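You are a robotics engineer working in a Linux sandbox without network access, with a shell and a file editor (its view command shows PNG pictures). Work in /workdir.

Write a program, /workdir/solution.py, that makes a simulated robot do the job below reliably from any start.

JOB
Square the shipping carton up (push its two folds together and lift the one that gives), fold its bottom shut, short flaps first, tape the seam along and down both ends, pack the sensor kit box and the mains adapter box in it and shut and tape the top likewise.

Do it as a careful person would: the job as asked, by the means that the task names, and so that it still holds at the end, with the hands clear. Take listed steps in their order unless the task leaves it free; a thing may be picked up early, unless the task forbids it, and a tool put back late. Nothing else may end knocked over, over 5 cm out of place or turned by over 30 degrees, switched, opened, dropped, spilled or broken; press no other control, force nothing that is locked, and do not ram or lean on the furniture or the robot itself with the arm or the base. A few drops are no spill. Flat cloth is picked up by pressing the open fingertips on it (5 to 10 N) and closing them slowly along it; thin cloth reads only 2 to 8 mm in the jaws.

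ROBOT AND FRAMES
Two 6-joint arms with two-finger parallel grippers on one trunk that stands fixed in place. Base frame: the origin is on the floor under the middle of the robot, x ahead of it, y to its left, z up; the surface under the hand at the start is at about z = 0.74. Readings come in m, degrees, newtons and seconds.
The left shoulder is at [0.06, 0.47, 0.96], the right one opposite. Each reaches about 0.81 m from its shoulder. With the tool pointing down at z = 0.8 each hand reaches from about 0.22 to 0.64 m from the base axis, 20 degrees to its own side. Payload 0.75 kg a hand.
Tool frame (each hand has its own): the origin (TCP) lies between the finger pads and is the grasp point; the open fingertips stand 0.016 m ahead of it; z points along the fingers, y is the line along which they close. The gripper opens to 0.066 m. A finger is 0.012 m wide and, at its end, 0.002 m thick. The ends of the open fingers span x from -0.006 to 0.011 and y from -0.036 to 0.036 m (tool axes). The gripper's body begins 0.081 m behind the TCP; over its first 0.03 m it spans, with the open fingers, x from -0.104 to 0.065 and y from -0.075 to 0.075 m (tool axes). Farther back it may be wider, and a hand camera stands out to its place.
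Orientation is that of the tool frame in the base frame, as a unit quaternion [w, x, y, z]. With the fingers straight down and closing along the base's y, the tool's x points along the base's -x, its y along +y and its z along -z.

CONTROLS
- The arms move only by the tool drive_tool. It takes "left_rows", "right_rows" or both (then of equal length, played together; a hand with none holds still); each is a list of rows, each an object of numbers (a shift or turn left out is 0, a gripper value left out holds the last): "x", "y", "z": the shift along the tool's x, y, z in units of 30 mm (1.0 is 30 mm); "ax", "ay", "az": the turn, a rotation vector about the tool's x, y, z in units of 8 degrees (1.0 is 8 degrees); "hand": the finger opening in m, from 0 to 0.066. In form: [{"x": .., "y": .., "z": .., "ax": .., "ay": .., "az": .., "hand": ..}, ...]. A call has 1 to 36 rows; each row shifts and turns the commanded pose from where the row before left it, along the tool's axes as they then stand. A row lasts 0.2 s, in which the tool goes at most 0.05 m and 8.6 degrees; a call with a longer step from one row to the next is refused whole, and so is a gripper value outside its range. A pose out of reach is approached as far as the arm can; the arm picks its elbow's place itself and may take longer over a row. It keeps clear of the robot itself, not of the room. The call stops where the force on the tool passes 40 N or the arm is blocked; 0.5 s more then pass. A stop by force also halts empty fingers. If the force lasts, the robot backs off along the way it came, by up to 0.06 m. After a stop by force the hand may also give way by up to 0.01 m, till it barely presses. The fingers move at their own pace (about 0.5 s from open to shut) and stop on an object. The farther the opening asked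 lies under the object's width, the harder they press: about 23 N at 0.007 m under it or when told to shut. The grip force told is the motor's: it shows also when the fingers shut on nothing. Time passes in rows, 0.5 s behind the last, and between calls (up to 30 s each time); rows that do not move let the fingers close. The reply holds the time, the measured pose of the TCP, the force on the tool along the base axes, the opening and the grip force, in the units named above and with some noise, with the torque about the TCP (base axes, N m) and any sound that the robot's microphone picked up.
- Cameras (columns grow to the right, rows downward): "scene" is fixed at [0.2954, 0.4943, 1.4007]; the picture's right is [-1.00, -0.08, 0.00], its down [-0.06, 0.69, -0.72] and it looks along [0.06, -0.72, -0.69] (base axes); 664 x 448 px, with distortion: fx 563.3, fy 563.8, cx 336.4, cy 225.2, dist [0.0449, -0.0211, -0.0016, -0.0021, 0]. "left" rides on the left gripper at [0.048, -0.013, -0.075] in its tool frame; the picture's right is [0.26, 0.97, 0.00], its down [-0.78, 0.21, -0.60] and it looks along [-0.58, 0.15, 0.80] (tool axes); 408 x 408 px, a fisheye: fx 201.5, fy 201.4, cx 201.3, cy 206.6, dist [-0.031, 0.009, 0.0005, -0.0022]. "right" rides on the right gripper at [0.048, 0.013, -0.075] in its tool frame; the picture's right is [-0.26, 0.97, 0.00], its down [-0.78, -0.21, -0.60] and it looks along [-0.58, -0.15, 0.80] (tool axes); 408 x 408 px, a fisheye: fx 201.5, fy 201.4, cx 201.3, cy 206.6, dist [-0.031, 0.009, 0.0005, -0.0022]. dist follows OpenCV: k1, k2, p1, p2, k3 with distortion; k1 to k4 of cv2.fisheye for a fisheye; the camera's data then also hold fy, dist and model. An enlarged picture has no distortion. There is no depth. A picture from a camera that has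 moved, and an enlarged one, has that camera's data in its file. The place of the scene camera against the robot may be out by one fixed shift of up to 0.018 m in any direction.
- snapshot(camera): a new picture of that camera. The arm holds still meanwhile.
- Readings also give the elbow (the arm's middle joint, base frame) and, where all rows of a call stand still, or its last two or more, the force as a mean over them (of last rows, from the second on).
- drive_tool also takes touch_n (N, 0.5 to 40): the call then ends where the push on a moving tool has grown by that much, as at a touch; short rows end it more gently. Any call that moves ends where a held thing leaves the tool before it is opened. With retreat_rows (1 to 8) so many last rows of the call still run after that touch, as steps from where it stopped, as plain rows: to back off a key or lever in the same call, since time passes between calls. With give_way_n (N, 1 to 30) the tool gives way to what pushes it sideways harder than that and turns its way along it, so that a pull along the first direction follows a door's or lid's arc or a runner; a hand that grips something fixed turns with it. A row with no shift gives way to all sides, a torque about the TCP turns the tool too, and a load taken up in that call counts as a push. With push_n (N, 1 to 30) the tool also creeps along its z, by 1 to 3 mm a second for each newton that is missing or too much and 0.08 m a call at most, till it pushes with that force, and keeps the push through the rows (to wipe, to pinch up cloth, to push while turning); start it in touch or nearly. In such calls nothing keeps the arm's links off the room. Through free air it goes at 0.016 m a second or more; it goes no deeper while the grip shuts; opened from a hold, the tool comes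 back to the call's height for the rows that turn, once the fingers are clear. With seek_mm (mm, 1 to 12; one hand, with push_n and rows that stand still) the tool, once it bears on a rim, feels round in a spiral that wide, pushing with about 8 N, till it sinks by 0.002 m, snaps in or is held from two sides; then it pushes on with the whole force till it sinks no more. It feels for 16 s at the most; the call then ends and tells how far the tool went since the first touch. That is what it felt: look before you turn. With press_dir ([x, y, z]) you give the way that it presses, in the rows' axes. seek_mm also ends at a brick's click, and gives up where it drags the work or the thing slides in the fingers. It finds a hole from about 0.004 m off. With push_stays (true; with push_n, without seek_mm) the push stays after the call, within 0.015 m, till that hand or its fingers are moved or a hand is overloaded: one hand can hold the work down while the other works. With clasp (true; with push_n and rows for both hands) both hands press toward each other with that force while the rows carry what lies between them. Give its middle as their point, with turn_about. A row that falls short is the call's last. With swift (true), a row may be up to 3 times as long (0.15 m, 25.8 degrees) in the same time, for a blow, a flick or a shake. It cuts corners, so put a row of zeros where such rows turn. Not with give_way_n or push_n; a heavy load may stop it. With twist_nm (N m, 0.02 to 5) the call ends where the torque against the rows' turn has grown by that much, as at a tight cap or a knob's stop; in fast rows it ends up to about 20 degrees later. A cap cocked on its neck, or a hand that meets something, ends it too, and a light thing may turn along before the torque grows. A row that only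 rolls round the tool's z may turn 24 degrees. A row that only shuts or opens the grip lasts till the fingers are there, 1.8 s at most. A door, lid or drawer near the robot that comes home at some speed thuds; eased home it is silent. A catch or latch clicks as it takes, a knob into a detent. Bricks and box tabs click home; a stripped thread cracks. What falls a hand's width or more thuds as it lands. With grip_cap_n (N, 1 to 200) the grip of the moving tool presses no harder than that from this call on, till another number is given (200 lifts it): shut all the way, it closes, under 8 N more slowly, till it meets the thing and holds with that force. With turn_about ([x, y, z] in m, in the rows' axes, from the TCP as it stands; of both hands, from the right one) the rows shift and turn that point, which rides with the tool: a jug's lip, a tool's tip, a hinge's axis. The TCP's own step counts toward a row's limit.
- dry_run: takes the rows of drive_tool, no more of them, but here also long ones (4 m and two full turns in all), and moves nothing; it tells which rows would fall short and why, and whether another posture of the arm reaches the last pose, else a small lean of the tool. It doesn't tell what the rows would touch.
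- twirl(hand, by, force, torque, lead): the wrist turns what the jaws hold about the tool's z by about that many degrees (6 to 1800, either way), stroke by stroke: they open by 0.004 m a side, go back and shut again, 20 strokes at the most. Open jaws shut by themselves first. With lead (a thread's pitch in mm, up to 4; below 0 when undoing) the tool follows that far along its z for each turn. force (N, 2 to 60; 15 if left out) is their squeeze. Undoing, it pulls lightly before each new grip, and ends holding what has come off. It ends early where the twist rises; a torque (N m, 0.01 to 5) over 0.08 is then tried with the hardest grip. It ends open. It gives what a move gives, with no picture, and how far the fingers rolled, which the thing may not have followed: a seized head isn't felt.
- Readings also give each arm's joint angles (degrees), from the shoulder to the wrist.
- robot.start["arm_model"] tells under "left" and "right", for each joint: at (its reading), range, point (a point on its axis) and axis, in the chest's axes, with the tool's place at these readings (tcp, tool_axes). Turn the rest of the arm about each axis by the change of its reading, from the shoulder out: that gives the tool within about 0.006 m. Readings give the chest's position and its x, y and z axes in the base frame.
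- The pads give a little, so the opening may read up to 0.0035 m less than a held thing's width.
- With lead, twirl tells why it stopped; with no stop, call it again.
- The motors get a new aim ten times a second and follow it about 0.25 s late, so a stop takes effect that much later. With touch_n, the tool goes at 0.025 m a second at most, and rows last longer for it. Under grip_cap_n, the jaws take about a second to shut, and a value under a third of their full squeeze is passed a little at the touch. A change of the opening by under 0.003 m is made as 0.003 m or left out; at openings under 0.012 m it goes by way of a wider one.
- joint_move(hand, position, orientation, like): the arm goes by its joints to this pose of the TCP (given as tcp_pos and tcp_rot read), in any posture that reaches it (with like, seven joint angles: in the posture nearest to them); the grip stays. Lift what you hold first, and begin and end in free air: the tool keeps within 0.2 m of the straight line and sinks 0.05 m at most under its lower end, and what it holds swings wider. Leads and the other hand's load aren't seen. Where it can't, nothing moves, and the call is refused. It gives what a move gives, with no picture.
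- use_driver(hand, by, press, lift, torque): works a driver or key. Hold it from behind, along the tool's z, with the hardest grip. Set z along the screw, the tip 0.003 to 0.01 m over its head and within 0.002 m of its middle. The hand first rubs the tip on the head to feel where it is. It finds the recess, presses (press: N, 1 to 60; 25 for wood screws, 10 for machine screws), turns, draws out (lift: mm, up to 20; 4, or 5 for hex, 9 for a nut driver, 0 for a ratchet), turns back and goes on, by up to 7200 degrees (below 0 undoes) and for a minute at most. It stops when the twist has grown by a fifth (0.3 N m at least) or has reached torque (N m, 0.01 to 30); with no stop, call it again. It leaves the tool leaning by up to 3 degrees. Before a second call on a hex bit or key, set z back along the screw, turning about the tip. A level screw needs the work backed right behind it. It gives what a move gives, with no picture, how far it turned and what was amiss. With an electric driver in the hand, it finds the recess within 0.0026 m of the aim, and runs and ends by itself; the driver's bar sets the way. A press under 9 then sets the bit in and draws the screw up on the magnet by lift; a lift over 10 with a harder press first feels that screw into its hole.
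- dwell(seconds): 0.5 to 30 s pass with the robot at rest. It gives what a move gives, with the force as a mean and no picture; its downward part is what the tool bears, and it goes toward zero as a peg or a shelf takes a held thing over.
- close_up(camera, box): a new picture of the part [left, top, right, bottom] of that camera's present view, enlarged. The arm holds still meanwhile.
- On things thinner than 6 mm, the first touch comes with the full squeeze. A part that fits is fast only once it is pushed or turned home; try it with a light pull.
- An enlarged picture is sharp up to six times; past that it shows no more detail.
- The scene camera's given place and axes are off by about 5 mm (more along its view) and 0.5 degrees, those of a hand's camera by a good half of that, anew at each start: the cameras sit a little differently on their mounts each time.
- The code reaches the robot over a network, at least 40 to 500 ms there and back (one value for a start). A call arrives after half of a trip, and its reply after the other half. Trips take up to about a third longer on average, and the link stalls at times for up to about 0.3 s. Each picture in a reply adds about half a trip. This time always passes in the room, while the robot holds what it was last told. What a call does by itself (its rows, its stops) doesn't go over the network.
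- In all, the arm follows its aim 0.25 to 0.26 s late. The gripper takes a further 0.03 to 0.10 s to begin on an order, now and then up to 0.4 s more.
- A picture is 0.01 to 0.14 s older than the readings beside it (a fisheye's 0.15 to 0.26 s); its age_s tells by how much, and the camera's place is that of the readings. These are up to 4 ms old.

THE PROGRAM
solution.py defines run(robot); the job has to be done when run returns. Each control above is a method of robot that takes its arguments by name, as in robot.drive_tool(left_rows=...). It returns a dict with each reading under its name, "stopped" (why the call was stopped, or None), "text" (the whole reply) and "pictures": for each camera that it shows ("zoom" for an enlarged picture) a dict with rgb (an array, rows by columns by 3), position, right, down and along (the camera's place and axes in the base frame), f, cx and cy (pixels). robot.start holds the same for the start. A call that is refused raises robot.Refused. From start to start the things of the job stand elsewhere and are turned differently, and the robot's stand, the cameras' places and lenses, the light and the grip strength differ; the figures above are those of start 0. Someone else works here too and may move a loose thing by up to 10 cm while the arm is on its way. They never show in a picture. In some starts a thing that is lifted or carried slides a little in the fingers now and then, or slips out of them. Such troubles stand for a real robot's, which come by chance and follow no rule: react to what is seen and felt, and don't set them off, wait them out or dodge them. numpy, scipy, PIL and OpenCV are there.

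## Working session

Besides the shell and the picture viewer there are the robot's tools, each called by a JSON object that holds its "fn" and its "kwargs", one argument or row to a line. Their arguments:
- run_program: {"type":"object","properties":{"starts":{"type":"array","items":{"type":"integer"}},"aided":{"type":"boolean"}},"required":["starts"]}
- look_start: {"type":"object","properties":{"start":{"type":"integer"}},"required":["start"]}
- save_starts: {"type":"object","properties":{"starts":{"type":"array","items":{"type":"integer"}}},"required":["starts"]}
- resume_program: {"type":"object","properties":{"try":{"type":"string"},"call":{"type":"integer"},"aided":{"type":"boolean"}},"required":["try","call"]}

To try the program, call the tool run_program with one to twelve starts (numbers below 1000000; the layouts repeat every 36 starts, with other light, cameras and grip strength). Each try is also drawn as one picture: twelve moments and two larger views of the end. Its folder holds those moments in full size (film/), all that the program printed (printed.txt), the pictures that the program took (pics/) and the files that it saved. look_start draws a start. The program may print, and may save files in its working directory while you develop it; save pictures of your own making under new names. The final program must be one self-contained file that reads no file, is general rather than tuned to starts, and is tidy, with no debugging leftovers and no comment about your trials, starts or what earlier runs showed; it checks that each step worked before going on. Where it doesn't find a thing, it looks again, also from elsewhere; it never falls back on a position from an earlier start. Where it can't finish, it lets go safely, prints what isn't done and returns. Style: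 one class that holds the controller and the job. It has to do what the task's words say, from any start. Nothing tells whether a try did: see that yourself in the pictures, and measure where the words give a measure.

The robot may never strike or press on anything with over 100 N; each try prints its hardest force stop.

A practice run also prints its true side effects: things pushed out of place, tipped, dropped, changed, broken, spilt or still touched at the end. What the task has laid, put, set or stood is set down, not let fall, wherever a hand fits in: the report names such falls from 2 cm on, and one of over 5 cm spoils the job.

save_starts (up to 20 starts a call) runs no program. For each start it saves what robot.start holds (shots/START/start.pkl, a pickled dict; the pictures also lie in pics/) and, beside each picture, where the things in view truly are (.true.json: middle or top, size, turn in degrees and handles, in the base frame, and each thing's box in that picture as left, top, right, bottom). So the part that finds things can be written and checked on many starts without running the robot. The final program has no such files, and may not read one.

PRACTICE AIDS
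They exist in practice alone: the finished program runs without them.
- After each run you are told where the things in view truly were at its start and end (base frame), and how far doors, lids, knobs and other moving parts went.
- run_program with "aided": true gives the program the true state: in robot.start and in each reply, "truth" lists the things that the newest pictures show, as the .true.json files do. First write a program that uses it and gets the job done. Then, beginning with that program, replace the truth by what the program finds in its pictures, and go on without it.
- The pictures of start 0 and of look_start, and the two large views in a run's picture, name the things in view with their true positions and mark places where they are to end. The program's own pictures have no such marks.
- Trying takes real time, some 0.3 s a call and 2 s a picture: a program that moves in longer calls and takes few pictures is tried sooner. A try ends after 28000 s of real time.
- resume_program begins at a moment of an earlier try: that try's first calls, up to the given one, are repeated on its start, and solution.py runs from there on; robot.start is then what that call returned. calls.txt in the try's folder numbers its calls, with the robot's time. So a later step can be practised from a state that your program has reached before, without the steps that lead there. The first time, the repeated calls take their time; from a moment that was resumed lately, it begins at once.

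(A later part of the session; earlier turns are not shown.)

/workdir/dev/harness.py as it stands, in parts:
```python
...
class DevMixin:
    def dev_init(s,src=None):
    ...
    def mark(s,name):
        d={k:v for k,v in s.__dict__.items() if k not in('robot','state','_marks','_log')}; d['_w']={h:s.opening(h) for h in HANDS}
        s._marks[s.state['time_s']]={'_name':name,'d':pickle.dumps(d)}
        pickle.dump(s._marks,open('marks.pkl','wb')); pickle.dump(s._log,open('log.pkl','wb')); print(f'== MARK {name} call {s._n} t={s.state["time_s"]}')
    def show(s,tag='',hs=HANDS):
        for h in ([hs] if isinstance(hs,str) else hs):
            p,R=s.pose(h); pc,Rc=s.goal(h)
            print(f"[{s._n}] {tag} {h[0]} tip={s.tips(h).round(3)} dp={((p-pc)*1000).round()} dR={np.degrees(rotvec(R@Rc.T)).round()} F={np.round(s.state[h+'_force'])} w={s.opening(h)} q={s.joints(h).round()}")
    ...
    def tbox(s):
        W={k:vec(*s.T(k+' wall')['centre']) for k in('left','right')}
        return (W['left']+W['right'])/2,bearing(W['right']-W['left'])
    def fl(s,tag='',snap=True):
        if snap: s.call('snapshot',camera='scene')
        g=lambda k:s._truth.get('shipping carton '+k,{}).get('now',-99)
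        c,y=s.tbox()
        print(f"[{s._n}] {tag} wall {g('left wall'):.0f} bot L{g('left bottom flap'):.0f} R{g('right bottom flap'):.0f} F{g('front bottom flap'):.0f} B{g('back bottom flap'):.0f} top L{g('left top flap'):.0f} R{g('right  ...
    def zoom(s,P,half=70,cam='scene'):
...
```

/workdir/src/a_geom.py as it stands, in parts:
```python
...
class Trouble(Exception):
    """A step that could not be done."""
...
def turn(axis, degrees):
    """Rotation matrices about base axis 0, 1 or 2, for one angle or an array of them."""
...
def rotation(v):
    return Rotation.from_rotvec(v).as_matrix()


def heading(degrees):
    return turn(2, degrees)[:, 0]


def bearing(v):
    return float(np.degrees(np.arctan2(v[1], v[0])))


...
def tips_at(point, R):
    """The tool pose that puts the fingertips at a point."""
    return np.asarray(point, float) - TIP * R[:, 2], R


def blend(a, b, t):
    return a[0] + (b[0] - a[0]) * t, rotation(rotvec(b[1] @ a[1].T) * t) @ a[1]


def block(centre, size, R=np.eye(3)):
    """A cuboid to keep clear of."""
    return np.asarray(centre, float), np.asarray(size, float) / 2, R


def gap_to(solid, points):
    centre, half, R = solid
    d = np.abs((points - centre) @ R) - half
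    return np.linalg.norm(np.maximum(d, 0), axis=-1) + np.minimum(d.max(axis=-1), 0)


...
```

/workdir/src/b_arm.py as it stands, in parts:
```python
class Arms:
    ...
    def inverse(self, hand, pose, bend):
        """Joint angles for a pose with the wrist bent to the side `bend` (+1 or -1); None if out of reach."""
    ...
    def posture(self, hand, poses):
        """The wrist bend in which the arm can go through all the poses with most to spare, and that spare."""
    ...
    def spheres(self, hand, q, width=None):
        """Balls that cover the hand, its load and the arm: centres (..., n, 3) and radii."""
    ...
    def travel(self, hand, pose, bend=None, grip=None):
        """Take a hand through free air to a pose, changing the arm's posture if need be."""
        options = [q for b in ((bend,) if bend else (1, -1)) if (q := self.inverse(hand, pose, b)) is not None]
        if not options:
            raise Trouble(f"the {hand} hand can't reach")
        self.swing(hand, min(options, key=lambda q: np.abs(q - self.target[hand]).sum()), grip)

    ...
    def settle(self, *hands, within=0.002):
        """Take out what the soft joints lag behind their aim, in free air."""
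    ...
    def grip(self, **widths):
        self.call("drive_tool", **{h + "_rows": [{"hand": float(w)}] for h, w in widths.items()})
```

```bash
cd /workdir; cat src/a_geom.py; cat src/b_arm.py; cat dev/harness.py
```

```text
import numpy as np
import cv2
from scipy.spatial.transform import Rotation

X, Y, Z = np.eye(3)
HANDS = ("left", "right")
SIDE = {"left": 1, "right": -1}

# The arm: link lengths (m), joint ranges (degrees) and the fingertips' lead over the TCP.
ELBOW = np.array([0.0596, 0.0, 0.3])
FOREARM, HAND, TIP = 0.3, 0.1998, 0.016
JOINTS = [0, 1, 3, 4, 5, 6]
LOW = np.array([-175.0, -104, 2, -175, -105, -175]) + 2
HIGH = np.array([175.0, 70, 178, 175, 126, 175]) - 2
STIFFNESS = np.array([45.0, 230, 200, 60, 45, 10.5])
LAG = np.array([0.2, 0.55, 0.42, 0.1, 0.2, 0.3])
SAG = np.array([0.0, 0.35, 0.3, 0.3, 0.0, -0.3])
TABLE = 0.74


class Trouble(Exception):
    """A step that could not be done."""


def vec(*values):
    return np.array(values, float)


def unit(v):
    return np.asarray(v, float) / np.linalg.norm(v)


def wrap(degrees, period=360):
    return (degrees + period / 2) % period - period / 2


def turn(axis, degrees):
    """Rotation matrices about base axis 0, 1 or 2, for one angle or an array of them."""
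    a = np.radians(degrees)
    R = np.zeros(np.shape(a) + (3, 3))
    i, j = (axis + 1) % 3, (axis + 2) % 3
    R[..., axis, axis] = 1
    R[..., i, i] = R[..., j, j] = np.cos(a)
    R[..., j, i] = np.sin(a)
    R[..., i, j] = -np.sin(a)
    return R


def rotvec(R):
    return Rotation.from_matrix(R).as_rotvec()


def rotation(v):
    return Rotation.from_rotvec(v).as_matrix()


def heading(degrees):
    return turn(2, degrees)[:, 0]


def bearing(v):
    return float(np.degrees(np.arctan2(v[1], v[0])))


def aim(yaw, pitch, roll=0):
    """Tool axes: pointing along `yaw`, `pitch` below the level; at roll 0 the camera bracket is on top."""
    return turn(2, yaw) @ turn(1, 90 + pitch) @ turn(2, roll)


def tips_at(point, R):
    """The tool pose that puts the fingertips at a point."""
    return np.asarray(point, float) - TIP * R[:, 2], R


def blend(a, b, t):
    return a[0] + (b[0] - a[0]) * t, rotation(rotvec(b[1] @ a[1].T) * t) @ a[1]


def block(centre, size, R=np.eye(3)):
    """A cuboid to keep clear of."""
    return np.asarray(centre, float), np.asarray(size, float) / 2, R


def gap_to(solid, points):
    centre, half, R = solid
    d = np.abs((points - centre) @ R) - half
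    return np.linalg.norm(np.maximum(d, 0), axis=-1) + np.minimum(d.max(axis=-1), 0)


def steps(a, b, shift, degrees, whole=True):
    """How many steps of at most this shift and turn lead from one pose to another."""
    angle = np.degrees(np.arccos(np.clip((np.sum(a[1] * b[1]) - 1) / 2, -1, 1)))
    count = max(np.linalg.norm(b[0] - a[0]) / shift, angle / degrees)
    return max(1, int(np.ceil(count))) if whole else count


def between(poses):
    """The poses with others filled in between them."""
    filled = [poses[0]]
    for a, b in zip(poses, poses[1:]):
        parts = steps(a, b, 0.04, 12)
        filled += [blend(a, b, (k + 1) / parts) for k in range(parts)]
    return filled
class Arms:
    def __init__(self, robot):
        self.robot = robot
        self.state = robot.start
        self.shoulder = {h: vec(0.06, 0.47 * SIDE[h], 0.96) for h in HANDS}
        self.command = {h: self.pose(h) for h in HANDS}
        self.target = {h: self.joints(h) for h in HANDS}
        self.bias = {h: np.zeros(6) for h in HANDS}
        self.trend = {h: np.zeros(6) for h in HANDS}
        self.push = {h: np.zeros(3) for h in HANDS}
        self.load = {h: np.zeros((0, 4)) for h in HANDS}
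        self.solids = {"platform": block((-0.13, 0, 0.63), (0.6, 1.6, 0.4))}
        self.random = np.random.default_rng(0)

    # ---- readings

    def call(self, name, **arguments):
        reply = getattr(self.robot, name)(**arguments)
        if "left_tcp_pos" in reply:
            self.state = reply
        return reply

    def pose(self, hand):
        w, x, y, z = self.state[hand + "_tcp_rot"]
        return np.array(self.state[hand + "_tcp_pos"], float), Rotation.from_quat([x, y, z, w]).as_matrix()

    def tips(self, hand):
        p, R = self.pose(hand)
        return p + TIP * R[:, 2]

    def joints(self, hand):
        return np.array(self.state[hand + "_joint angles"], float)[JOINTS]

    def opening(self, hand):
        return self.state[hand + "_grip_width"]

    def goal(self, hand):
        return self.forward(hand, self.target[hand])

    # ---- kinematics

    def links(self, hand, q):
        """Elbow, wrist, TCP, tool axes and joint axes for one set of joint angles or an array of them."""
        q = np.asarray(q, float)
        s = -SIDE[hand]
        R1 = turn(2, s * q[..., 0])
        R2 = R1 @ turn(1, q[..., 1])
        R3 = R2 @ turn(1, q[..., 2])
        R4 = R3 @ turn(2, s * q[..., 3])
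        R = R4 @ turn(1, q[..., 4]) @ turn(2, s * q[..., 5])
        elbow = self.shoulder[hand] + R2 @ ELBOW
        wrist = elbow + FOREARM * R3[..., 2]
        axes = [s * R1[..., 2], R1[..., 1], R1[..., 1], s * R3[..., 2], R4[..., 1], s * R[..., 2]]
        return elbow, wrist, wrist + HAND * R[..., 2], R, axes

    def forward(self, hand, q):
        return self.links(hand, q)[2:4]

    def yielding(self, hand, q, force):
        """How far the soft joints give (degrees) when the fingertips press with a force."""
        elbow, wrist, tcp, R, axes = self.links(hand, q)
        pivots = np.array([self.shoulder[hand]] * 2 + [elbow] + [wrist] * 3)
        return np.degrees(np.cross(axes, tcp + TIP * R[:, 2] - pivots) @ force / STIFFNESS)

    def inverse(self, hand, pose, bend):
        """Joint angles for a pose with the wrist bent to the side `bend` (+1 or -1); None if out of reach."""
        p, R = pose
        s = -SIDE[hand]
        w = p - HAND * R[:, 2] - self.shoulder[hand]
        upper, lean = np.linalg.norm(ELBOW), np.arctan2(ELBOW[0], ELBOW[2])
        c = (w @ w - upper ** 2 - FOREARM ** 2) / (2 * upper * FOREARM)
        if abs(c) > 0.975:
            return None
        e = np.arccos(c)
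        q2 = np.arctan2(np.hypot(w[0], w[1]), w[2]) - np.arctan2(FOREARM * np.sin(e), upper + FOREARM * c) - lean
        M = (turn(2, bearing(w)) @ turn(1, np.degrees(q2 + e + lean))).T @ R
        q = np.degrees([s * np.arctan2(w[1], w[0]), q2, e + lean,
                        s * np.arctan2(bend * M[1, 2], bend * M[0, 2]),
                        bend * np.arccos(np.clip(M[2, 2], -1, 1)),
                        s * np.arctan2(bend * M[2, 1], -bend * M[2, 0])])
        return q if np.all(q >= LOW) and np.all(q <= HIGH) else None

    def follow(self, hand, poses, bend):
        """Joint angles along a row of close poses; None if the wrist would jump or a pose is out of reach."""
        path = []
        for pose in poses:
            q = self.inverse(hand, pose, bend)
            if q is None or abs(q[4]) < 8 or (path and np.abs(q - path[-1]).max() > 60):
                return None
            path.append(q)

    def posture(self, hand, poses):
        """The wrist bend in which the arm can go through all the poses with most to spare, and that spare."""
        best = None, -1
        for bend in (1, -1):
            path = self.follow(hand, between(poses), bend)
            if path is not None:
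                spare = min((path - LOW).min(), (HIGH - path).min(), np.abs(path[:, 4]).min() - 8)
                if spare > best[1]:
                    best = bend, spare
        return best

    # ---- keeping clear

    def spheres(self, hand, q, width=None):
        """Balls that cover the hand, its load and the arm: centres (..., n, 3) and radii."""
        y = (self.opening(hand) if width is None else width) / 2
        fingers = [(0, s * (y + out), z, r) for s in (-1, 1)
                   for out, z, r in ((0.001, 0.009, 0.007), (0.004, -0.008, 0.011), (0.008, -0.03, 0.017),
                                     (0.012, -0.058, 0.024))]
        body = [(0, -0.056, -0.092, 0.021), (0, 0.056, -0.092, 0.021), (0, 0, -0.1, 0.035),
                (0.047, -0.013 * SIDE[hand], -0.088, 0.02), (-0.08, 0, -0.1, 0.028), (-0.05, 0, -0.125, 0.028),
                (0, 0, -0.15, 0.035)]
        local = np.vstack([fingers, body, self.load[hand]])
        elbow, wrist, tcp, R, _ = self.links(hand, q)
        tool = tcp[..., None, :] + np.einsum("...ij,nj->...ni", R, local[:, :3])
        arm = [wrist + (elbow - wrist) * t for t in np.linspace(0, 1, 6)]
        arm += [elbow + (self.shoulder[hand] - elbow) * t for t in (0.25, 0.5, 0.75, 1)]
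        return np.concatenate([tool, np.stack(arm, -2)], -2), np.r_[local[:, 3], [0.038] * 6, [0.05] * 4]

    def clearance(self, hand, q, ignore=(), width=None, other=True):
        """The least distance of the arm at each set of joint angles from the known things and from the robot."""
        points, radii = self.spheres(hand, q, width)
        gaps = [(points[..., :-2, 2] - TABLE - radii[:-2]).min(-1)]
        gaps += [(gap_to(solid, points) - radii).min(-1) for name, solid in self.solids.items() if name not in ignore]
        pairs = [(points[..., 8:-10, :], radii[8:-10], points[..., -8:, :], radii[-8:] - 0.02)]
        if other:
            mate = HANDS[hand == "left"]
            pairs.append((points, radii, *self.spheres(mate, self.target[mate])))
        for a, ra, b, rb in pairs:
            apart = np.linalg.norm(a[..., :, None, :] - b[..., None, :, :], axis=-1) - ra[:, None] - rb
            gaps.append(apart.min((-1, -2)))
        return np.min(gaps, axis=0)

    def route(self, hand, end):
        """Corners in joint space from where the arm is to `end`, clear of everything known."""
        start = self.target[hand]
        weight = vec(1.0, 1.0, 0.8, 0.4, 0.5, 0.25)
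        ends = self.clearance(hand, np.array([start, end]))

        def free(a, b):
            q = np.linspace(a, b, int(np.abs((b - a) * weight).max() / 1.5) + 2)
            need = 0.03
            for at, gap in zip((start, end), ends):
                need = np.minimum(need, gap - 0.002 + 0.001 * np.linalg.norm((q - at) * weight, axis=1))
            return np.all(self.clearance(hand, q) >= need)

        if free(start, end):
            return [start, end]
        trees = [[(start, None)], [(end, None)]]
        for attempt in range(1500):
            mine, theirs = trees[attempt % 2], trees[1 - attempt % 2]
            base = mine[self.random.integers(len(mine))][0]
            q = base + self.random.normal(0, 12, 6) / weight + vec(0, -6, -3, 0, 0, 0)
            q = np.clip(q, np.maximum(LOW, vec(-40, -70, 20, -175, -105, -175)), HIGH)
            near = min(mine, key=lambda node: np.linalg.norm((node[0] - q) * weight))
            if not free(near[0], q):
                continue
            mine.append((q, near))
            near = min(theirs, key=lambda node: np.linalg.norm((node[0] - q) * weight))
            if free(q, near[0]):
                halves = []
                for node in (mine[-1], near)[::1 - 2 * (attempt % 2)]:
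                    halves.append([])
                    while node:
                        halves[-1].append(node[0])
                        node = node[1]
                corners = halves[0][::-1] + halves[1]
                for _ in range(40):
                    i = self.random.integers(1, len(corners) - 1) if len(corners) > 2 else 0
                    for share in (1, 0.5, 0.2) if i else ():
                        q = corners[i] + share * ((corners[i - 1] + corners[i + 1]) / 2 - corners[i])
                        if free(corners[i - 1], q) and free(q, corners[i + 1]):
                            corners[i:i + 1] = [] if share == 1 else [q]
                            break
                return corners
        raise Trouble(f"no clear way for the {hand} arm")

    # ---- moving

    def play(self, paths, grip=None, push=None, **options):
        """Run joint paths of equal length. `push` gives the force that a hand is to press with by the end."""
        count = len(next(iter(paths.values())))
        poses = {}
        for h, path in paths.items():
            forces = np.linspace(self.push[h], (push or {}).get(h, self.push[h]), count + 1)[1:]
            aims = []
            for q, force in zip(path, forces):
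                self.trend[h] = np.clip(self.trend[h] + (q - self.target[h]) / 0.15, -1, 1)
                self.target[h], self.push[h] = q, force
                aims.append(q + self.bias[h] + LAG * self.trend[h] - SAG + self.yielding(h, q, force))
            poses[h] = [self.command[h]] + list(zip(*self.forward(h, np.clip(aims, LOW - 1.5, HIGH + 1.5))))
        rows = {h: [] for h in paths}
        for i in range(count):
            parts = max(steps(poses[h][i], poses[h][i + 1], 0.048, 8.4) for h in paths)
            for h in paths:
                for k in range(parts):
                    (p0, R0), (p, R) = (blend(poses[h][i], poses[h][i + 1], t / parts) for t in (k, k + 1))
                    step = np.r_[R0.T @ (p - p0) / 0.03, np.degrees(rotvec(R0.T @ R)) / 8]
                    rows[h].append(dict(zip(("x", "y", "z", "ax", "ay", "az"), step.tolist())))
        for h in paths:
            self.command[h] = poses[h][-1]
            if grip and h in grip:
                rows[h][0]["hand"] = float(grip[h])
        for first in range(0, len(rows[h]), 36):
            reply = self.call("drive_tool", **{h + "_rows": rows[h][first:first + 36] for h in rows}, **options)
            if reply["stopped"] or "out of reach" in reply["text"]:
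                for h in paths:
                    self.command[h], self.target[h] = self.pose(h), self.joints(h)
                    self.bias[h], self.push[h] = np.zeros(6), np.zeros(3)
                raise Trouble(f"the arm stopped: {reply['stopped'] or 'out of reach'}")

    def go(self, pace=0.025, grip=None, push=None, **ways):
        """Move each named hand in straight lines through a pose or a list of poses, `pace` m a row."""
        ways = {h: [self.goal(h)] + ([way] if isinstance(way, tuple) else list(way)) for h, way in ways.items()}
        poses = {h: [way[0]] for h, way in ways.items()}
        for i in range(max(map(len, ways.values())) - 1):
            legs = {h: (way[min(i, len(way) - 1)], way[min(i + 1, len(way) - 1)]) for h, way in ways.items()}
            parts = max(steps(*leg, pace, min(7, 400 * pace)) for leg in legs.values())
            for h, leg in legs.items():
                poses[h] += [blend(*leg, (k + 1) / parts) for k in range(parts)]
        paths = {h: self.follow(h, poses[h][1:], np.sign(self.target[h][4])) for h in ways}
        if any(path is None for path in paths.values()):
            raise Trouble("a move lies out of reach")
        self.play(paths, grip, push)

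    def travel(self, hand, pose, bend=None, grip=None):
        """Take a hand through free air to a pose, changing the arm's posture if need be."""
        options = [q for b in ((bend,) if bend else (1, -1)) if (q := self.inverse(hand, pose, b)) is not None]
        if not options:
            raise Trouble(f"the {hand} hand can't reach")
        self.swing(hand, min(options, key=lambda q: np.abs(q - self.target[hand]).sum()), grip)

    def swing(self, hand, end, grip=None):
        corners, path = self.route(hand, end), []
        for a, b in zip(corners, corners[1:]):
            fine = list(zip(*self.forward(hand, np.linspace(a, b, 21))))
            parts = max(20 * max(steps(p, q, 0.04, 7.5, whole=False) for p, q in zip(fine, fine[1:])),
                        np.abs(b - a).max() / 8)
            path += list(np.linspace(a, b, int(parts) + 2)[1:])
        self.bias[hand] = np.zeros(6)
        self.play({hand: path}, None if grip is None else {hand: grip}, {hand: np.zeros(3)})

    def settle(self, *hands, within=0.002):
        """Take out what the soft joints lag behind their aim, in free air."""
        for _ in range(4):
            off = [h for h in hands if np.linalg.norm(self.pose(h)[0] - self.goal(h)[0]) > within]
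            if not off:
                break
            for h in off:
                short = self.target[h] - self.joints(h)
                self.bias[h] = np.clip(self.bias[h] + 0.7 * short, -2, 2)
                self.trend[h] = np.clip(self.trend[h] + short / 0.2, -1, 1)
            self.play({h: [self.target[h]] * 2 for h in off})

    def grip(self, **widths):
        self.call("drive_tool", **{h + "_rows": [{"hand": float(w)}] for h, w in widths.items()})
# dev-only helpers, exec'd after the src files
import pickle,glob,os,sys,time
np.set_printoptions(precision=4,suppress=True,linewidth=220)
class DevMixin:
    def dev_init(s,src=None):
        s._truth={}; s._log=[]; s._marks={}; s._note(s.robot.start)
        if src:
            f=glob.glob(f'/workdir/runs/{src}*/marks.pkl')
            if f:
                M=pickle.load(open(f[0],'rb')); t=min(M,key=lambda k:abs(k-s.robot.start['time_s']))
                print('restored',M[t]['_name'],t,s.robot.start['time_s']); s.__dict__.update(pickle.loads(M[t]['d'])); s._marks={k:v for k,v in M.items() if k<=t}
            else:
                L=pickle.load(open(glob.glob(f'/workdir/runs/{src}*/cmd.pkl')[0],'rb'))
                s.command=dict(L[max(k for k in L if k<=s.robot.start['time_s']+0.05)]); s._n=0
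            C=[l.split() for l in open(glob.glob(f'/workdir/runs/{src}*/calls.txt')[0]) if l[0].isdigit()]
            s._n=max(int(l[0]) for l in C if float(l[1])<=s.robot.start['time_s']+0.05)
    _n=0
    def _note(s,r):
        for t in r.get('truth',[]) or []: s._truth[t['name']]=t
    def call(s,name,**k):
        s._n+=1
        r=super().call(name,**k); s._note(r)
        if name=='drive_tool':
            for h in HANDS:
                q=s.inverse(h,s.command[h],np.sign(s.target[h][4]))
                if q is not None: s._log.append((h,q,s.joints(h),r[h+'_force'],r[h+'_wrist_torque']))
        ex=[l for l in r['text'].split('\n') if l and not l.startswith(('time_s','left_','right_','chest','left joints allow','right joints allow','stops so far')) and name not in ('close_up','snapshot','dry_run')]
        if ex: print(f'  !![{s._n}]',' / '.join(ex)[:400])
        return r
    def mark(s,name):
        d={k:v for k,v in s.__dict__.items() if k not in('robot','state','_marks','_log')}; d['_w']={h:s.opening(h) for h in HANDS}
        s._marks[s.state['time_s']]={'_name':name,'d':pickle.dumps(d)}
        pickle.dump(s._marks,open('marks.pkl','wb')); pickle.dump(s._log,open('log.pkl','wb')); print(f'== MARK {name} call {s._n} t={s.state["time_s"]}')
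    def show(s,tag='',hs=HANDS):
        for h in ([hs] if isinstance(hs,str) else hs):
            p,R=s.pose(h); pc,Rc=s.goal(h)
            print(f"[{s._n}] {tag} {h[0]} tip={s.tips(h).round(3)} dp={((p-pc)*1000).round()} dR={np.degrees(rotvec(R@Rc.T)).round()} F={np.round(s.state[h+'_force'])} w={s.opening(h)} q={s.joints(h).round()}")
    def T(s,k): return s._truth['shipping carton '+k] if 'shipping carton '+k in s._truth else s._truth[k]
    def tbox(s):
        W={k:vec(*s.T(k+' wall')['centre']) for k in('left','right')}
        return (W['left']+W['right'])/2,bearing(W['right']-W['left'])
    def fl(s,tag='',snap=True):
        if snap: s.call('snapshot',camera='scene')
        g=lambda k:s._truth.get('shipping carton '+k,{}).get('now',-99)
        c,y=s.tbox()
        print(f"[{s._n}] {tag} wall {g('left wall'):.0f} bot L{g('left bottom flap'):.0f} R{g('right bottom flap'):.0f} F{g('front bottom flap'):.0f} B{g('back bottom flap'):.0f} top L{g('left top flap'):.0f} R{g('right top flap'):.0f} F{g('front top flap'):.0f} B{g('back top flap'):.0f} c={c.round(3)} yaw={y:.0f} tilt={s._truth['shipping carton']['tilt']}")
    def zoom(s,P,half=70,cam='scene'):
        sys.path.insert(0,'/workdir/dev'); import lib
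        if cam!='scene' or not hasattr(s,'_scene'):
            c=s.call('snapshot',camera=cam)['pictures'][cam]
            if cam=='scene': s._scene=c
        else: c=s._scene
        H,W=c['rgb'].shape[:2]; u=lib.project(c,np.array(P))[0]; hx=half*W/H
        u=np.clip(u,[hx,half],[W-1-hx,H-1-half])
        return s.call('close_up',camera=cam,box=[int(b) for b in (u[0]-hx,u[1]-half,u[0]+hx,u[1]+half)])['pictures']['zoom']
```

{"fn": "resume_program", "kwargs": {
  "try": "031_start9",
  "call": 58,
  "aided": true
}}

```text
start 9: the program crashed; ended at 195 s after 30 calls; force stops 0; side effects: pk carton back bottom is still touched; pk carton right bottom is still touched; pk carton left bottom is still touched; pk carton front bottom is still touched; picture: runs/036_start9/film.png
truly, at the start (base frame, m): sensor kit box middle [0.631, 0.087, 0.76], turned 86.0 degrees; shipping carton inside top [0.406, -0.058, 0.818], turned -90.0 degrees; mains adapter box middle [0.5, 0.184, 0.76], turned 149.0 degrees; shipping carton back bottom flap middle [0.36, -0.208, 0.751], turned to 0.0 degrees (shut 90.0, open 0.0); shipping carton left bottom flap middle [0.366, -0.028, 0.748], turned to 0.0 degrees (shut 90.0, open 0.0); shipping carton front bottom flap middle [0.361, -0.058, 0.742], turned to 0.0 degrees (shut 90.0, open 0.0); blue patch lead middle [0.363, 0.322, 0.743]; shipping carton right bottom flap middle [0.364, -0.238, 0.744], turned to -0.0 degrees (shut 90.0, open 0.0); shipping carton back wall middle [0.449, -0.209, 0.751], turned to 178.0 degrees (shut 90.0, open 0.0); shipping carton left wall middle [0.45, -0.029, 0.748], turned to 2.0 degrees (shut 90.0, open 0.0); blue patch plug middle [0.472, 0.298, 0.746], turned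 -90.0 degrees; shipping carton right wall middle [0.449, -0.239, 0.744], turned to 2.0 degrees (shut 90.0, open 0.0); blue patch plug middle [0.472, 0.346, 0.746], turned -90.0 degrees; shipping carton left top flap middle [0.535, -0.029, 0.748], turned to 0.0 degrees (shut 90.0, open 0.0); shipping carton back top flap middle [0.538, -0.209, 0.751], turned to 0.0 degrees (shut 90.0, open 0.0); shipping carton front top flap middle [0.539, -0.059, 0.742], turned to 0.0 degrees (shut 90.0, open 0.0)
truly, at the end (base frame, m): shipping carton middle [0.267, -0.038, 0.866], turned -33.0 degrees; sensor kit box middle [0.646, 0.088, 0.76], turned 95.0 degrees; shipping carton inside top [0.308, 0.026, 0.911], turned -33.0 degrees; mains adapter box middle [0.523, 0.164, 0.76], turned 153.0 degrees; shipping carton right bottom flap middle [0.43, -0.101, 0.951], turned to 5.7 degrees (shut 90.0, open 0.0); shipping carton right wall middle [0.43, -0.104, 0.866], turned to 26.6 degrees (shut 90.0, open 0.0); shipping carton left bottom flap middle [0.254, 0.011, 0.951], turned to 3.9 degrees (shut 90.0, open 0.0); shipping carton front bottom flap middle [0.256, -0.054, 0.949], turned to -29.6 degrees (shut 90.0, open 0.0); shipping carton back bottom flap middle [0.432, -0.03, 0.945], turned to -42.9 degrees (shut 90.0, open 0.0); shipping carton back wall middle [0.418, -0.051, 0.866], turned to 153.4 degrees (shut 90.0, open 0.0); shipping carton left wall middle [0.255, 0.014, 0.866], turned to 26.6 degrees (shut 90.0, open 0.0); shipping carton right top flap middle [0.431, -0.103, 0.781], turned to 0.4 degrees (shut 90.0, open 0.0); shipping carton back top flap middle [0.419, -0.049, 0.777], turned to -2.4 degrees (shut 90.0, open 0.0); shipping carton left top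 flap middle [0.255, 0.015, 0.781], turned to 0.0 degrees (shut 90.0, open 0.0); shipping carton front top flap middle [0.264, -0.043, 0.777], turned to -10.1 degrees (shut 90.0, open 0.0); red tape gun middle [0.526, -0.412, 0.769], turned -12.0 degrees
truly, parts that move: shipping carton back bottom flap turns from 90 (shut) to 0 (open) degrees: 0 at the start, -67.8 to 0 on the way, -42.9 at the end; shipping carton left bottom flap turns from 90 (shut) to 0 (open) degrees: 0 at the start, 0 to 4.5 on the way, 3.9 at the end; shipping carton front bottom flap turns from 90 (shut) to 0 (open) degrees: 0 at the start, -47.7 to 0.9 on the way, -29.6 at the end; shipping carton right bottom flap turns from 90 (shut) to 0 (open) degrees: -0 at the start, -0 to 11.7 on the way, 5.7 at the end; shipping carton back wall turns from 90 (shut) to 0 (open) degrees: 178 at the start, 89.4 to 178 on the way, 153.4 at the end; shipping carton left wall turns from 90 (shut) to 0 (open) degrees: 2 at the start, 2 to 90.6 on the way, 26.6 at the end; shipping carton right wall turns from 90 (shut) to 0 (open) degrees: 2 at the start, 2 to 90.6 on the way, 26.6 at the end; shipping carton left top flap turns from 90 (shut) to 0 (open) degrees: 0 at the start, 0 to 0 on the way, 0 at the end
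restored pre 145.2 145.2
[59]  wall 91 bot L0 R-0 F1 B0 top L0 R0 F2 B-1 c=[ 0.365 -0.056  0.866] yaw=-101 tilt=90
{'left': (1, np.float64(33.71821709329863)), 'right': (1, np.float64(37.65606200676127))}
clear 0.014982885321159285
[65] in l tip=[ 0.331 -0.049  0.969] dp=[ 1.  0. -0.] dR=[-0.  0.  0.] F=[ 3. -6.  0.] w=0.0 q=[ 56.  28.  71.  22.  56. -43.]
[65] in r tip=[ 0.401 -0.063  0.971] dp=[-0.  1.  1.] dR=[ 0. -0.  0.] F=[ 1.  1. -2.] w=0.0 q=[ 45.  15.  91.  17.  46. -33.]
[70] splay l tip=[ 0.258 -0.029  0.948] dp=[13.  3. 14.] dR=[-1. -1.  1.] F=[ 6. -3.  8.] w=0.0 q=[ 63.  17.  92.  22.  42. -40.]
[70] splay r tip=[ 0.481 -0.073  0.94 ] dp=[-4.  8.  6.] dR=[ 1. -0.  1.] F=[-8. -1.  5.] w=0.0 q=[ 37.  27.  79.  23.  48. -43.]
[71]  wall 68 bot L0 R-0 F-48 B-68 top L0 R0 F5 B-4 c=[ 0.363 -0.055  0.866] yaw=-81 tilt=90
[73] splayed wall 67 bot L0 R-0 F-23 B-34 top L0 R0 F1 B-2 c=[ 0.36  -0.061  0.866] yaw=-79 tilt=90
== MARK splayed call 75 t=168.5
{'left': (1, np.float64(20.02151309463792)), 'right': (1, np.float64(38.74239602883284))}
[84] 100 l tip=[ 0.333 -0.003  0.931] dp=[-3. -4. 17.] dR=[-2. -0. -0.] F=[-5.  6. 22.] w=0.0 q=[ 53.  17. 100.  37.  30. -54.]
[84] 100 r tip=[ 0.377 -0.13   0.908] dp=[ 6. -9. -5.] dR=[-1.  0. -1.] F=[-4. -8.  2.] w=0.0 q=[ 47.  25.  82.  -0.  75. 128.]
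[85]  wall 30 bot L4 R12 F-22 B-40 top L0 R0 F-2 B-7 c=[ 0.338 -0.051  0.866] yaw=-35 tilt=90
[86] 125 l tip=[ 0.334 -0.003  0.931] dp=[-2. -4. 21.] dR=[-2. -0. -0.] F=[-4.  7. 26.] w=0.0 q=[ 53.  18. 100.  37.  29. -54.]
[86] 125 r tip=[ 0.381 -0.138  0.897] dp=[ 10. -12.   4.] dR=[-0.  0. -2.] F=[-6. -7. 10.] w=0.0 q=[ 48.  27.  80.  -4.  76. 130.]
[87]  wall 29 bot L4 R8 F-24 B-41 top L0 R0 F-4 B-6 c=[ 0.339 -0.048  0.866] yaw=-35 tilt=90
Traceback (most recent call last):
  File "solution.py", line 34, in run
    d.go(0.01,left=B[k+1],right=A[k+1],push={'left':fb,'right':fa}); guard()
                                                                     ~~~~~^^
  File "solution.py", line 12, in guard
    if max(np.linalg.norm(d.state[h+'_force']) for h in HANDS)>28: raise Trouble('force')
                                                                   ^^^^^^^^^^^^^^^^^^^^^^
<run_path>.Trouble: force
```

```bash
cd /workdir; cat >> dev/harness.py <<'EOF'
    def gaps(s,hand,pose,solids,bend=None,width=None,skip=(0,4)):
        q=s.inverse(hand,pose,bend or np.sign(s.target[hand][4]))
        if q is None: return 'unreachable'
        P,r=s.spheres(hand,q,width); out=[]
        for k,sol in solids.items():
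            g=gap_to(sol,P)-r; g[list(skip)]=9
            if g.min()<0.012: out.append(f'{k}:{g.argmin()}:{g.min()*1000:.0f}')
        return ' '.join(out)
def flap_block(c,n,half,length,phi):
    a=np.radians(phi); along=Z*np.cos(a)-n*np.sin(a); face=n*np.cos(a)+Z*np.sin(a)
    return block(c+n*half+along*0.0375,(0.075,length,0.0035),np.c_[along,np.cross(face,along),face])
EOF
cat > solution.py <<'EOF'
for f in ('src/a_geom','src/b_arm','dev/harness'): exec(open(f'/workdir/{f}.py').read())
class D(DevMixin,Arms): pass
def run(robot):
    d=D(robot); d.dev_init('031'); d.fl()
    def frame():
        c,yaw=d.tbox(); c[2]=0.9135; t=heading(yaw+180); return c,t,np.cross(Z,t)
    c,t,w=frame()
    def arc(n,half,phi,r,off):
        a=np.radians(phi); along=Z*np.cos(a)-n*np.sin(a); face=n*np.cos(a)+Z*np.sin(a)
        return c+n*half+along*r+face*off,-face
    def guard():
        if max(np.linalg.norm(d.state[h+'_force']) for h in HANDS)>28: raise Trouble('force')
    d.solids['carton']=block((c[0],c[1],0.866),(0.215,0.155,0.252),turn(2,bearing(t)))
    n={'left':t,'right':-t}
    def tool(h,tau): return rotation(np.cross(Z,n[h])*np.radians(tau))@aim(bearing(-w),72)
    def inner(h,P,tau,width):
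        R=tool(h,tau); y=R[:,1]*np.sign(R[:,1]@n[h]); return tips_at(P-w*0.035+y*(width/2+0.001),R)
    plan=((0,22),(25,20),(50,16),(75,12),(100,8),(122,8))
    W={h:[inner(h,arc(n[h],0.106,0,0.045,0.035)[0],22,0.066)]+[inner(h,arc(n[h],0.106,a,0.045,0.005)[0],tau,0.066) for a,tau in plan] for h in HANDS}
    for h in HANDS: W[h].append(tips_at(c+n[h]*0.104-w*0.035-Z*0.026,tool(h,8)))
    b={h:d.posture(h,W[h]) for h in HANDS}; print(b)
    S={'N':flap_block(c+Z*0.0035,w,0.0715,0.21,0),'M':flap_block(c+Z*0.0035,-w,0.0715,0.21,0)}
    for h in HANDS: print(h,[d.gaps(h,p,S,b[h][0],0.066) for p in W[h]])
    for h in HANDS: d.travel(h,W[h][0],b[h][0],grip=0.066)
    d.settle(*HANDS); d.show('in')
    for k,(a,tau) in enumerate(plan):
        d.go(0.01,**{h:W[h][k+1] for h in HANDS},push={h:5*arc(n[h],0,min(a,90),0,0)[1] for h in HANDS}); guard(); d.fl(a)
    d.show('down'); d.zoom(c,110); d.mark('down')
    P0={h:W[h][-2] for h in HANDS}
    for f,g in ((0.33,0.046),(0.66,0.027),(1,0.008)):
        d.go(0.01,**{h:blend(P0[h],W[h][-1],f) for h in HANDS},grip={h:g for h in HANDS}); d.fl(g); guard()
    d.show('pinch'); d.zoom(c,110); d.mark('pinch')
    d.go(0.01,**{h:P0[h] for h in HANDS},grip={h:0.066 for h in HANDS},push={h:0*Z for h in HANDS}); d.fl('open')
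    d.go(**{h:(P0[h][0]+Z*0.07+n[h]*0.03,P0[h][1]) for h in HANDS}); d.fl('up'); d.zoom(c,110); d.mark('short')
    c,t,w=frame(); c[2]=0.9165
    n={'left':w,'right':-w}; R={'left':aim(bearing(-t)+10,55),'right':aim(bearing(t)-25,55)}; sh={'left':t*0.01,'right':-t*0.01}
    ang=(0,20,40,60,80,92)
    W={h:[tips_at(arc(n[h],0.0715,0,0.058,0.035)[0]+sh[h],R[h])]+[tips_at(arc(n[h],0.0715,a,0.058,0.008)[0]+sh[h]*(1+a/90),R[h]) for a in ang] for h in HANDS}
    b={h:d.posture(h,W[h]) for h in HANDS}; print(b)
    for h in HANDS: d.travel(h,W[h][0],b[h][0],grip=0)
    d.settle(*HANDS)
    for k,a in enumerate(ang):
        d.go(0.01,**{h:W[h][k+1] for h in HANDS},push={h:5*arc(n[h],0,a,0,0)[1] for h in HANDS}); d.fl(a); guard()
    d.show('shut'); d.zoom(c,110); d.mark('shut')
    d.go(0.012,**{h:[W[h][-3],(W[h][-4][0]+n[h]*0.02+Z*0.04,R[h])] for h in HANDS},push={h:0*Z for h in HANDS}); d.fl('free'); d.zoom(c,110); d.mark('free')
EOF
python3 dev/offline.py 031 pre 2>&1 | grep -v '^\[' | head -20
```

```text
restored pre 145.2 145.2
{'left': (1, np.float64(35.97446242737931)), 'right': (1, np.float64(28.294675384212354))}
left ['', '', '', '', '', 'N:11:8', 'N:11:8 M:12:5', 'N:11:8 M:12:6']
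right ['', '', '', '', '', 'N:11:8', 'N:11:8 M:12:5', 'N:11:8 M:12:6']
== MARK down call 79 t=163.60000000000002
== MARK pinch call 86 t=165.7
== MARK short call 91 t=167.7
{'left': (1, np.float64(37.46525869057329)), 'right': (1, np.float64(18.363244102940453))}
== MARK shut call 110 t=184.3
== MARK free call 113 t=186.60000000000002
```

{"fn": "resume_program", "kwargs": {
  "try": "031_start9",
  "call": 58,
  "aided": true
}}

```text
start 9: the program crashed; ended at 180 s after 24 calls; force stops 0; side effects: pk carton right is still touched; pk carton left is still touched; pk carton left bottom is still touched; pk carton right bottom is still touched; picture: runs/037_start9/film.png
truly, at the start (base frame, m): sensor kit box middle [0.631, 0.087, 0.76], turned 86.0 degrees; shipping carton inside top [0.406, -0.058, 0.818], turned -90.0 degrees; mains adapter box middle [0.5, 0.184, 0.76], turned 149.0 degrees; shipping carton back bottom flap middle [0.36, -0.208, 0.751], turned to 0.0 degrees (shut 90.0, open 0.0); shipping carton left bottom flap middle [0.366, -0.028, 0.748], turned to 0.0 degrees (shut 90.0, open 0.0); shipping carton front bottom flap middle [0.361, -0.058, 0.742], turned to 0.0 degrees (shut 90.0, open 0.0); blue patch lead middle [0.363, 0.322, 0.743]; shipping carton right bottom flap middle [0.364, -0.238, 0.744], turned to -0.0 degrees (shut 90.0, open 0.0); shipping carton back wall middle [0.449, -0.209, 0.751], turned to 178.0 degrees (shut 90.0, open 0.0); shipping carton left wall middle [0.45, -0.029, 0.748], turned to 2.0 degrees (shut 90.0, open 0.0); blue patch plug middle [0.472, 0.298, 0.746], turned -90.0 degrees; shipping carton right wall middle [0.449, -0.239, 0.744], turned to 2.0 degrees (shut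 90.0, open 0.0); blue patch plug middle [0.472, 0.346, 0.746], turned -90.0 degrees; shipping carton left top flap middle [0.535, -0.029, 0.748], turned to 0.0 degrees (shut 90.0, open 0.0); shipping carton back top flap middle [0.538, -0.209, 0.751], turned to 0.0 degrees (shut 90.0, open 0.0); shipping carton front top flap middle [0.539, -0.059, 0.742], turned to 0.0 degrees (shut 90.0, open 0.0)
truly, at the end (base frame, m): shipping carton middle [0.291, -0.041, 0.867], turned -101.0 degrees; sensor kit box middle [0.646, 0.088, 0.76], turned 95.0 degrees; shipping carton inside top [0.367, -0.056, 0.912], turned -101.0 degrees; mains adapter box middle [0.523, 0.164, 0.76], turned 153.0 degrees; shipping carton left bottom flap middle [0.386, 0.042, 0.875], turned to 172.0 degrees (shut 90.0, open 0.0); shipping carton right bottom flap middle [0.346, -0.157, 0.877], turned to 172.0 degrees (shut 90.0, open 0.0); shipping carton left wall middle [0.388, 0.047, 0.866], turned to 88.3 degrees (shut 90.0, open 0.0); shipping carton right wall middle [0.345, -0.163, 0.868], turned to 88.3 degrees (shut 90.0, open 0.0); shipping carton right top flap middle [0.345, -0.163, 0.783], turned to 0.4 degrees (shut 90.0, open 0.0); shipping carton left top flap middle [0.387, 0.046, 0.782], turned to 0.0 degrees (shut 90.0, open 0.0); shipping carton back wall middle [0.441, -0.075, 0.867], turned to 91.7 degrees (shut 90.0, open 0.0); shipping carton back bottom flap middle [0.441, -0.075, 0.956], turned to 0.0 degrees (shut 90.0, open 0.0); shipping carton front bottom flap middle [0.292, -0.04, 0.956], turned to 0.9 degrees (shut 90.0, open 0.0); shipping carton back top flap middle [0.441, -0.075, 0.778], turned to 0.7 degrees (shut 90.0, open 0.0); shipping carton front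 top flap middle [0.292, -0.041, 0.778], turned to 0.5 degrees (shut 90.0, open 0.0); blue patch plug middle [0.472, 0.298, 0.746], turned -90.0 degrees
truly, parts that move: shipping carton back bottom flap turns from 90 (shut) to 0 (open) degrees: 0 at the start, 0 to 0 on the way, 0 at the end; shipping carton left bottom flap turns from 90 (shut) to 0 (open) degrees: 0 at the start, 0 to 172 on the way, 172 at the end; shipping carton front bottom flap turns from 90 (shut) to 0 (open) degrees: 0 at the start, 0 to 0.9 on the way, 0.9 at the end; shipping carton right bottom flap turns from 90 (shut) to 0 (open) degrees: -0 at the start, -0 to 172 on the way, 172 at the end; shipping carton back wall turns from 90 (shut) to 0 (open) degrees: 178 at the start, 89.4 to 178 on the way, 91.7 at the end; shipping carton left wall turns from 90 (shut) to 0 (open) degrees: 2 at the start, 2 to 90.6 on the way, 88.3 at the end; shipping carton right wall turns from 90 (shut) to 0 (open) degrees: 2 at the start, 2 to 90.6 on the way, 88.3 at the end; shipping carton left top flap turns from 90 (shut) to 0 (open) degrees: 0 at the start, 0 to 0 on the way, 0 at the end
restored pre 145.2 145.2
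[59]  wall 91 bot L0 R-0 F1 B0 top L0 R0 F2 B-1 c=[ 0.365 -0.056  0.866] yaw=-101 tilt=90
{'left': (1, np.float64(35.97446242737931)), 'right': (1, np.float64(28.294675384212354))}
left ['', '', '', '', '', 'N:11:8', 'N:11:8 M:12:5', 'N:11:8 M:12:6']
right ['', '', '', '', '', 'N:11:8', 'N:11:8 M:12:5', 'N:11:8 M:12:6']
[63] in l tip=[0.434 0.107 0.945] dp=[ 1.  1. -1.] dR=[ 0. -0.  0.] F=[ 1. -1. -4.] w=0.0659 q=[40. 16. 92. 13. 46. 26.]
[63] in r tip=[ 0.366 -0.233  0.947] dp=[ 1. -0.  1.] dR=[-0. -0. -0.] F=[ 0. -1. -4.] w=0.0657 q=[ 38.  -8. 124.  -1.  36.  53.]
[65] 0 wall 89 bot L8 R9 F1 B0 top L0 R0 F1 B0 c=[ 0.365 -0.059  0.866] yaw=-101 tilt=90
[67] 25 wall 88 bot L26 R30 F1 B0 top L0 R0 F0 B3 c=[ 0.369 -0.06   0.866] yaw=-101 tilt=90
[69] 50 wall 88 bot L52 R55 F1 B0 top L0 R0 F0 B3 c=[ 0.369 -0.06   0.866] yaw=-101 tilt=90
[71] 75 wall 88 bot L80 R83 F1 B0 top L0 R0 F0 B3 c=[ 0.37  -0.06   0.866] yaw=-101 tilt=90
[73] 100 wall 88 bot L108 R109 F1 B0 top L0 R0 F-1 B4 c=[ 0.37  -0.06   0.866] yaw=-101 tilt=90
[75] 122 wall 88 bot L130 R127 F1 B0 top L0 R0 F-0 B4 c=[ 0.37  -0.06   0.866] yaw=-101 tilt=90
[75] down l tip=[0.413 0.032 0.886] dp=[-5. -2. -3.] dR=[0. 1. 0.] F=[ 1. -2.  6.] w=0.0659 q=[53. 32. 76. -7. 54. 47.]
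[75] down r tip=[ 0.38  -0.162  0.884] dp=[-0. -1. -5.] dR=[-0.  0. -0.] F=[2. 1. 5.] w=0.0659 q=[ 50.  13. 107. -17.  46.  73.]
== MARK down call 77 t=170.9
[79] 0.046 wall 88 bot L140 R138 F1 B0 top L0 R0 F0 B1 c=[ 0.368 -0.058  0.866] yaw=-101 tilt=90
[81] 0.027 wall 85 bot L153 R151 F1 B0 top L0 R0 F0 B1 c=[ 0.367 -0.056  0.866] yaw=-102 tilt=90
  !![82] stopped in row 1 (right hand): the held thing left the tool; the commanded pose is now the measured one
Traceback (most recent call last):
  File "solution.py", line 31, in run
    d.go(0.01,**{h:blend(P0[h],W[h][-1],f) for h in HANDS},grip={h:g for h in HANDS}); d.fl(g); guard()
    ~~~~^^^^^^^^^^^^^^^^^^^^^^^^^^^^^^^^^^^^^^^^^^^^^^^^^^^^^^^^^^^^^^^^^^^^^^^^^^^^^
  File "<string>", line 226, in go
  File "<string>", line 212, in play
<run_path>.Trouble: the arm stopped: stopped in row 1 (right hand): the held thing left the tool; the commanded pose is now the measured one
```

```bash
cd /workdir; python3 - <<'EOF'
s=open('solution.py').read()
a=s.index("    for h in HANDS: d.travel(h,W[h][0],b[h][0],grip=0.066)"); b=s.index("    d.go(**{h:(P0[h][0]+Z*0.07")
s=s[:a]+"""    P0={h:W[h][-2] for h in HANDS}
    d.go(0.01,**{h:W[h][-1] for h in HANDS}); d.grip(left=0.004,right=0.004); d.fl('pinch'); d.show('pinch'); d.zoom(c,110)
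    d.grip(left=0.066,right=0.066); d.fl('open')
"""+s[b:].replace("d.go(**{h:(P0[h][0]+Z*0.07+n[h]*0.03,P0[h][1]) for h in HANDS})","d.go(**{h:(W[h][-1][0]+Z*0.07+n[h]*0.02,P0[h][1]) for h in HANDS},push={h:0*Z for h in HANDS})")
s=s.replace("d.dev_init('031')","d.dev_init('037')")
open('solution.py','w').write(s)
EOF
python3 dev/offline.py 037 down 2>&1 | grep -v '^\[' | tail -5
```

```text
right ['', '', '', '', '', 'N:11:8', 'N:11:8 M:12:5', 'N:11:8 M:12:6']
== MARK short call 84 t=174.09999999999997
{'left': (1, np.float64(37.69685782903434)), 'right': (1, np.float64(18.560058510269428))}
== MARK shut call 103 t=190.89999999999995
== MARK free call 106 t=193.19999999999996
```

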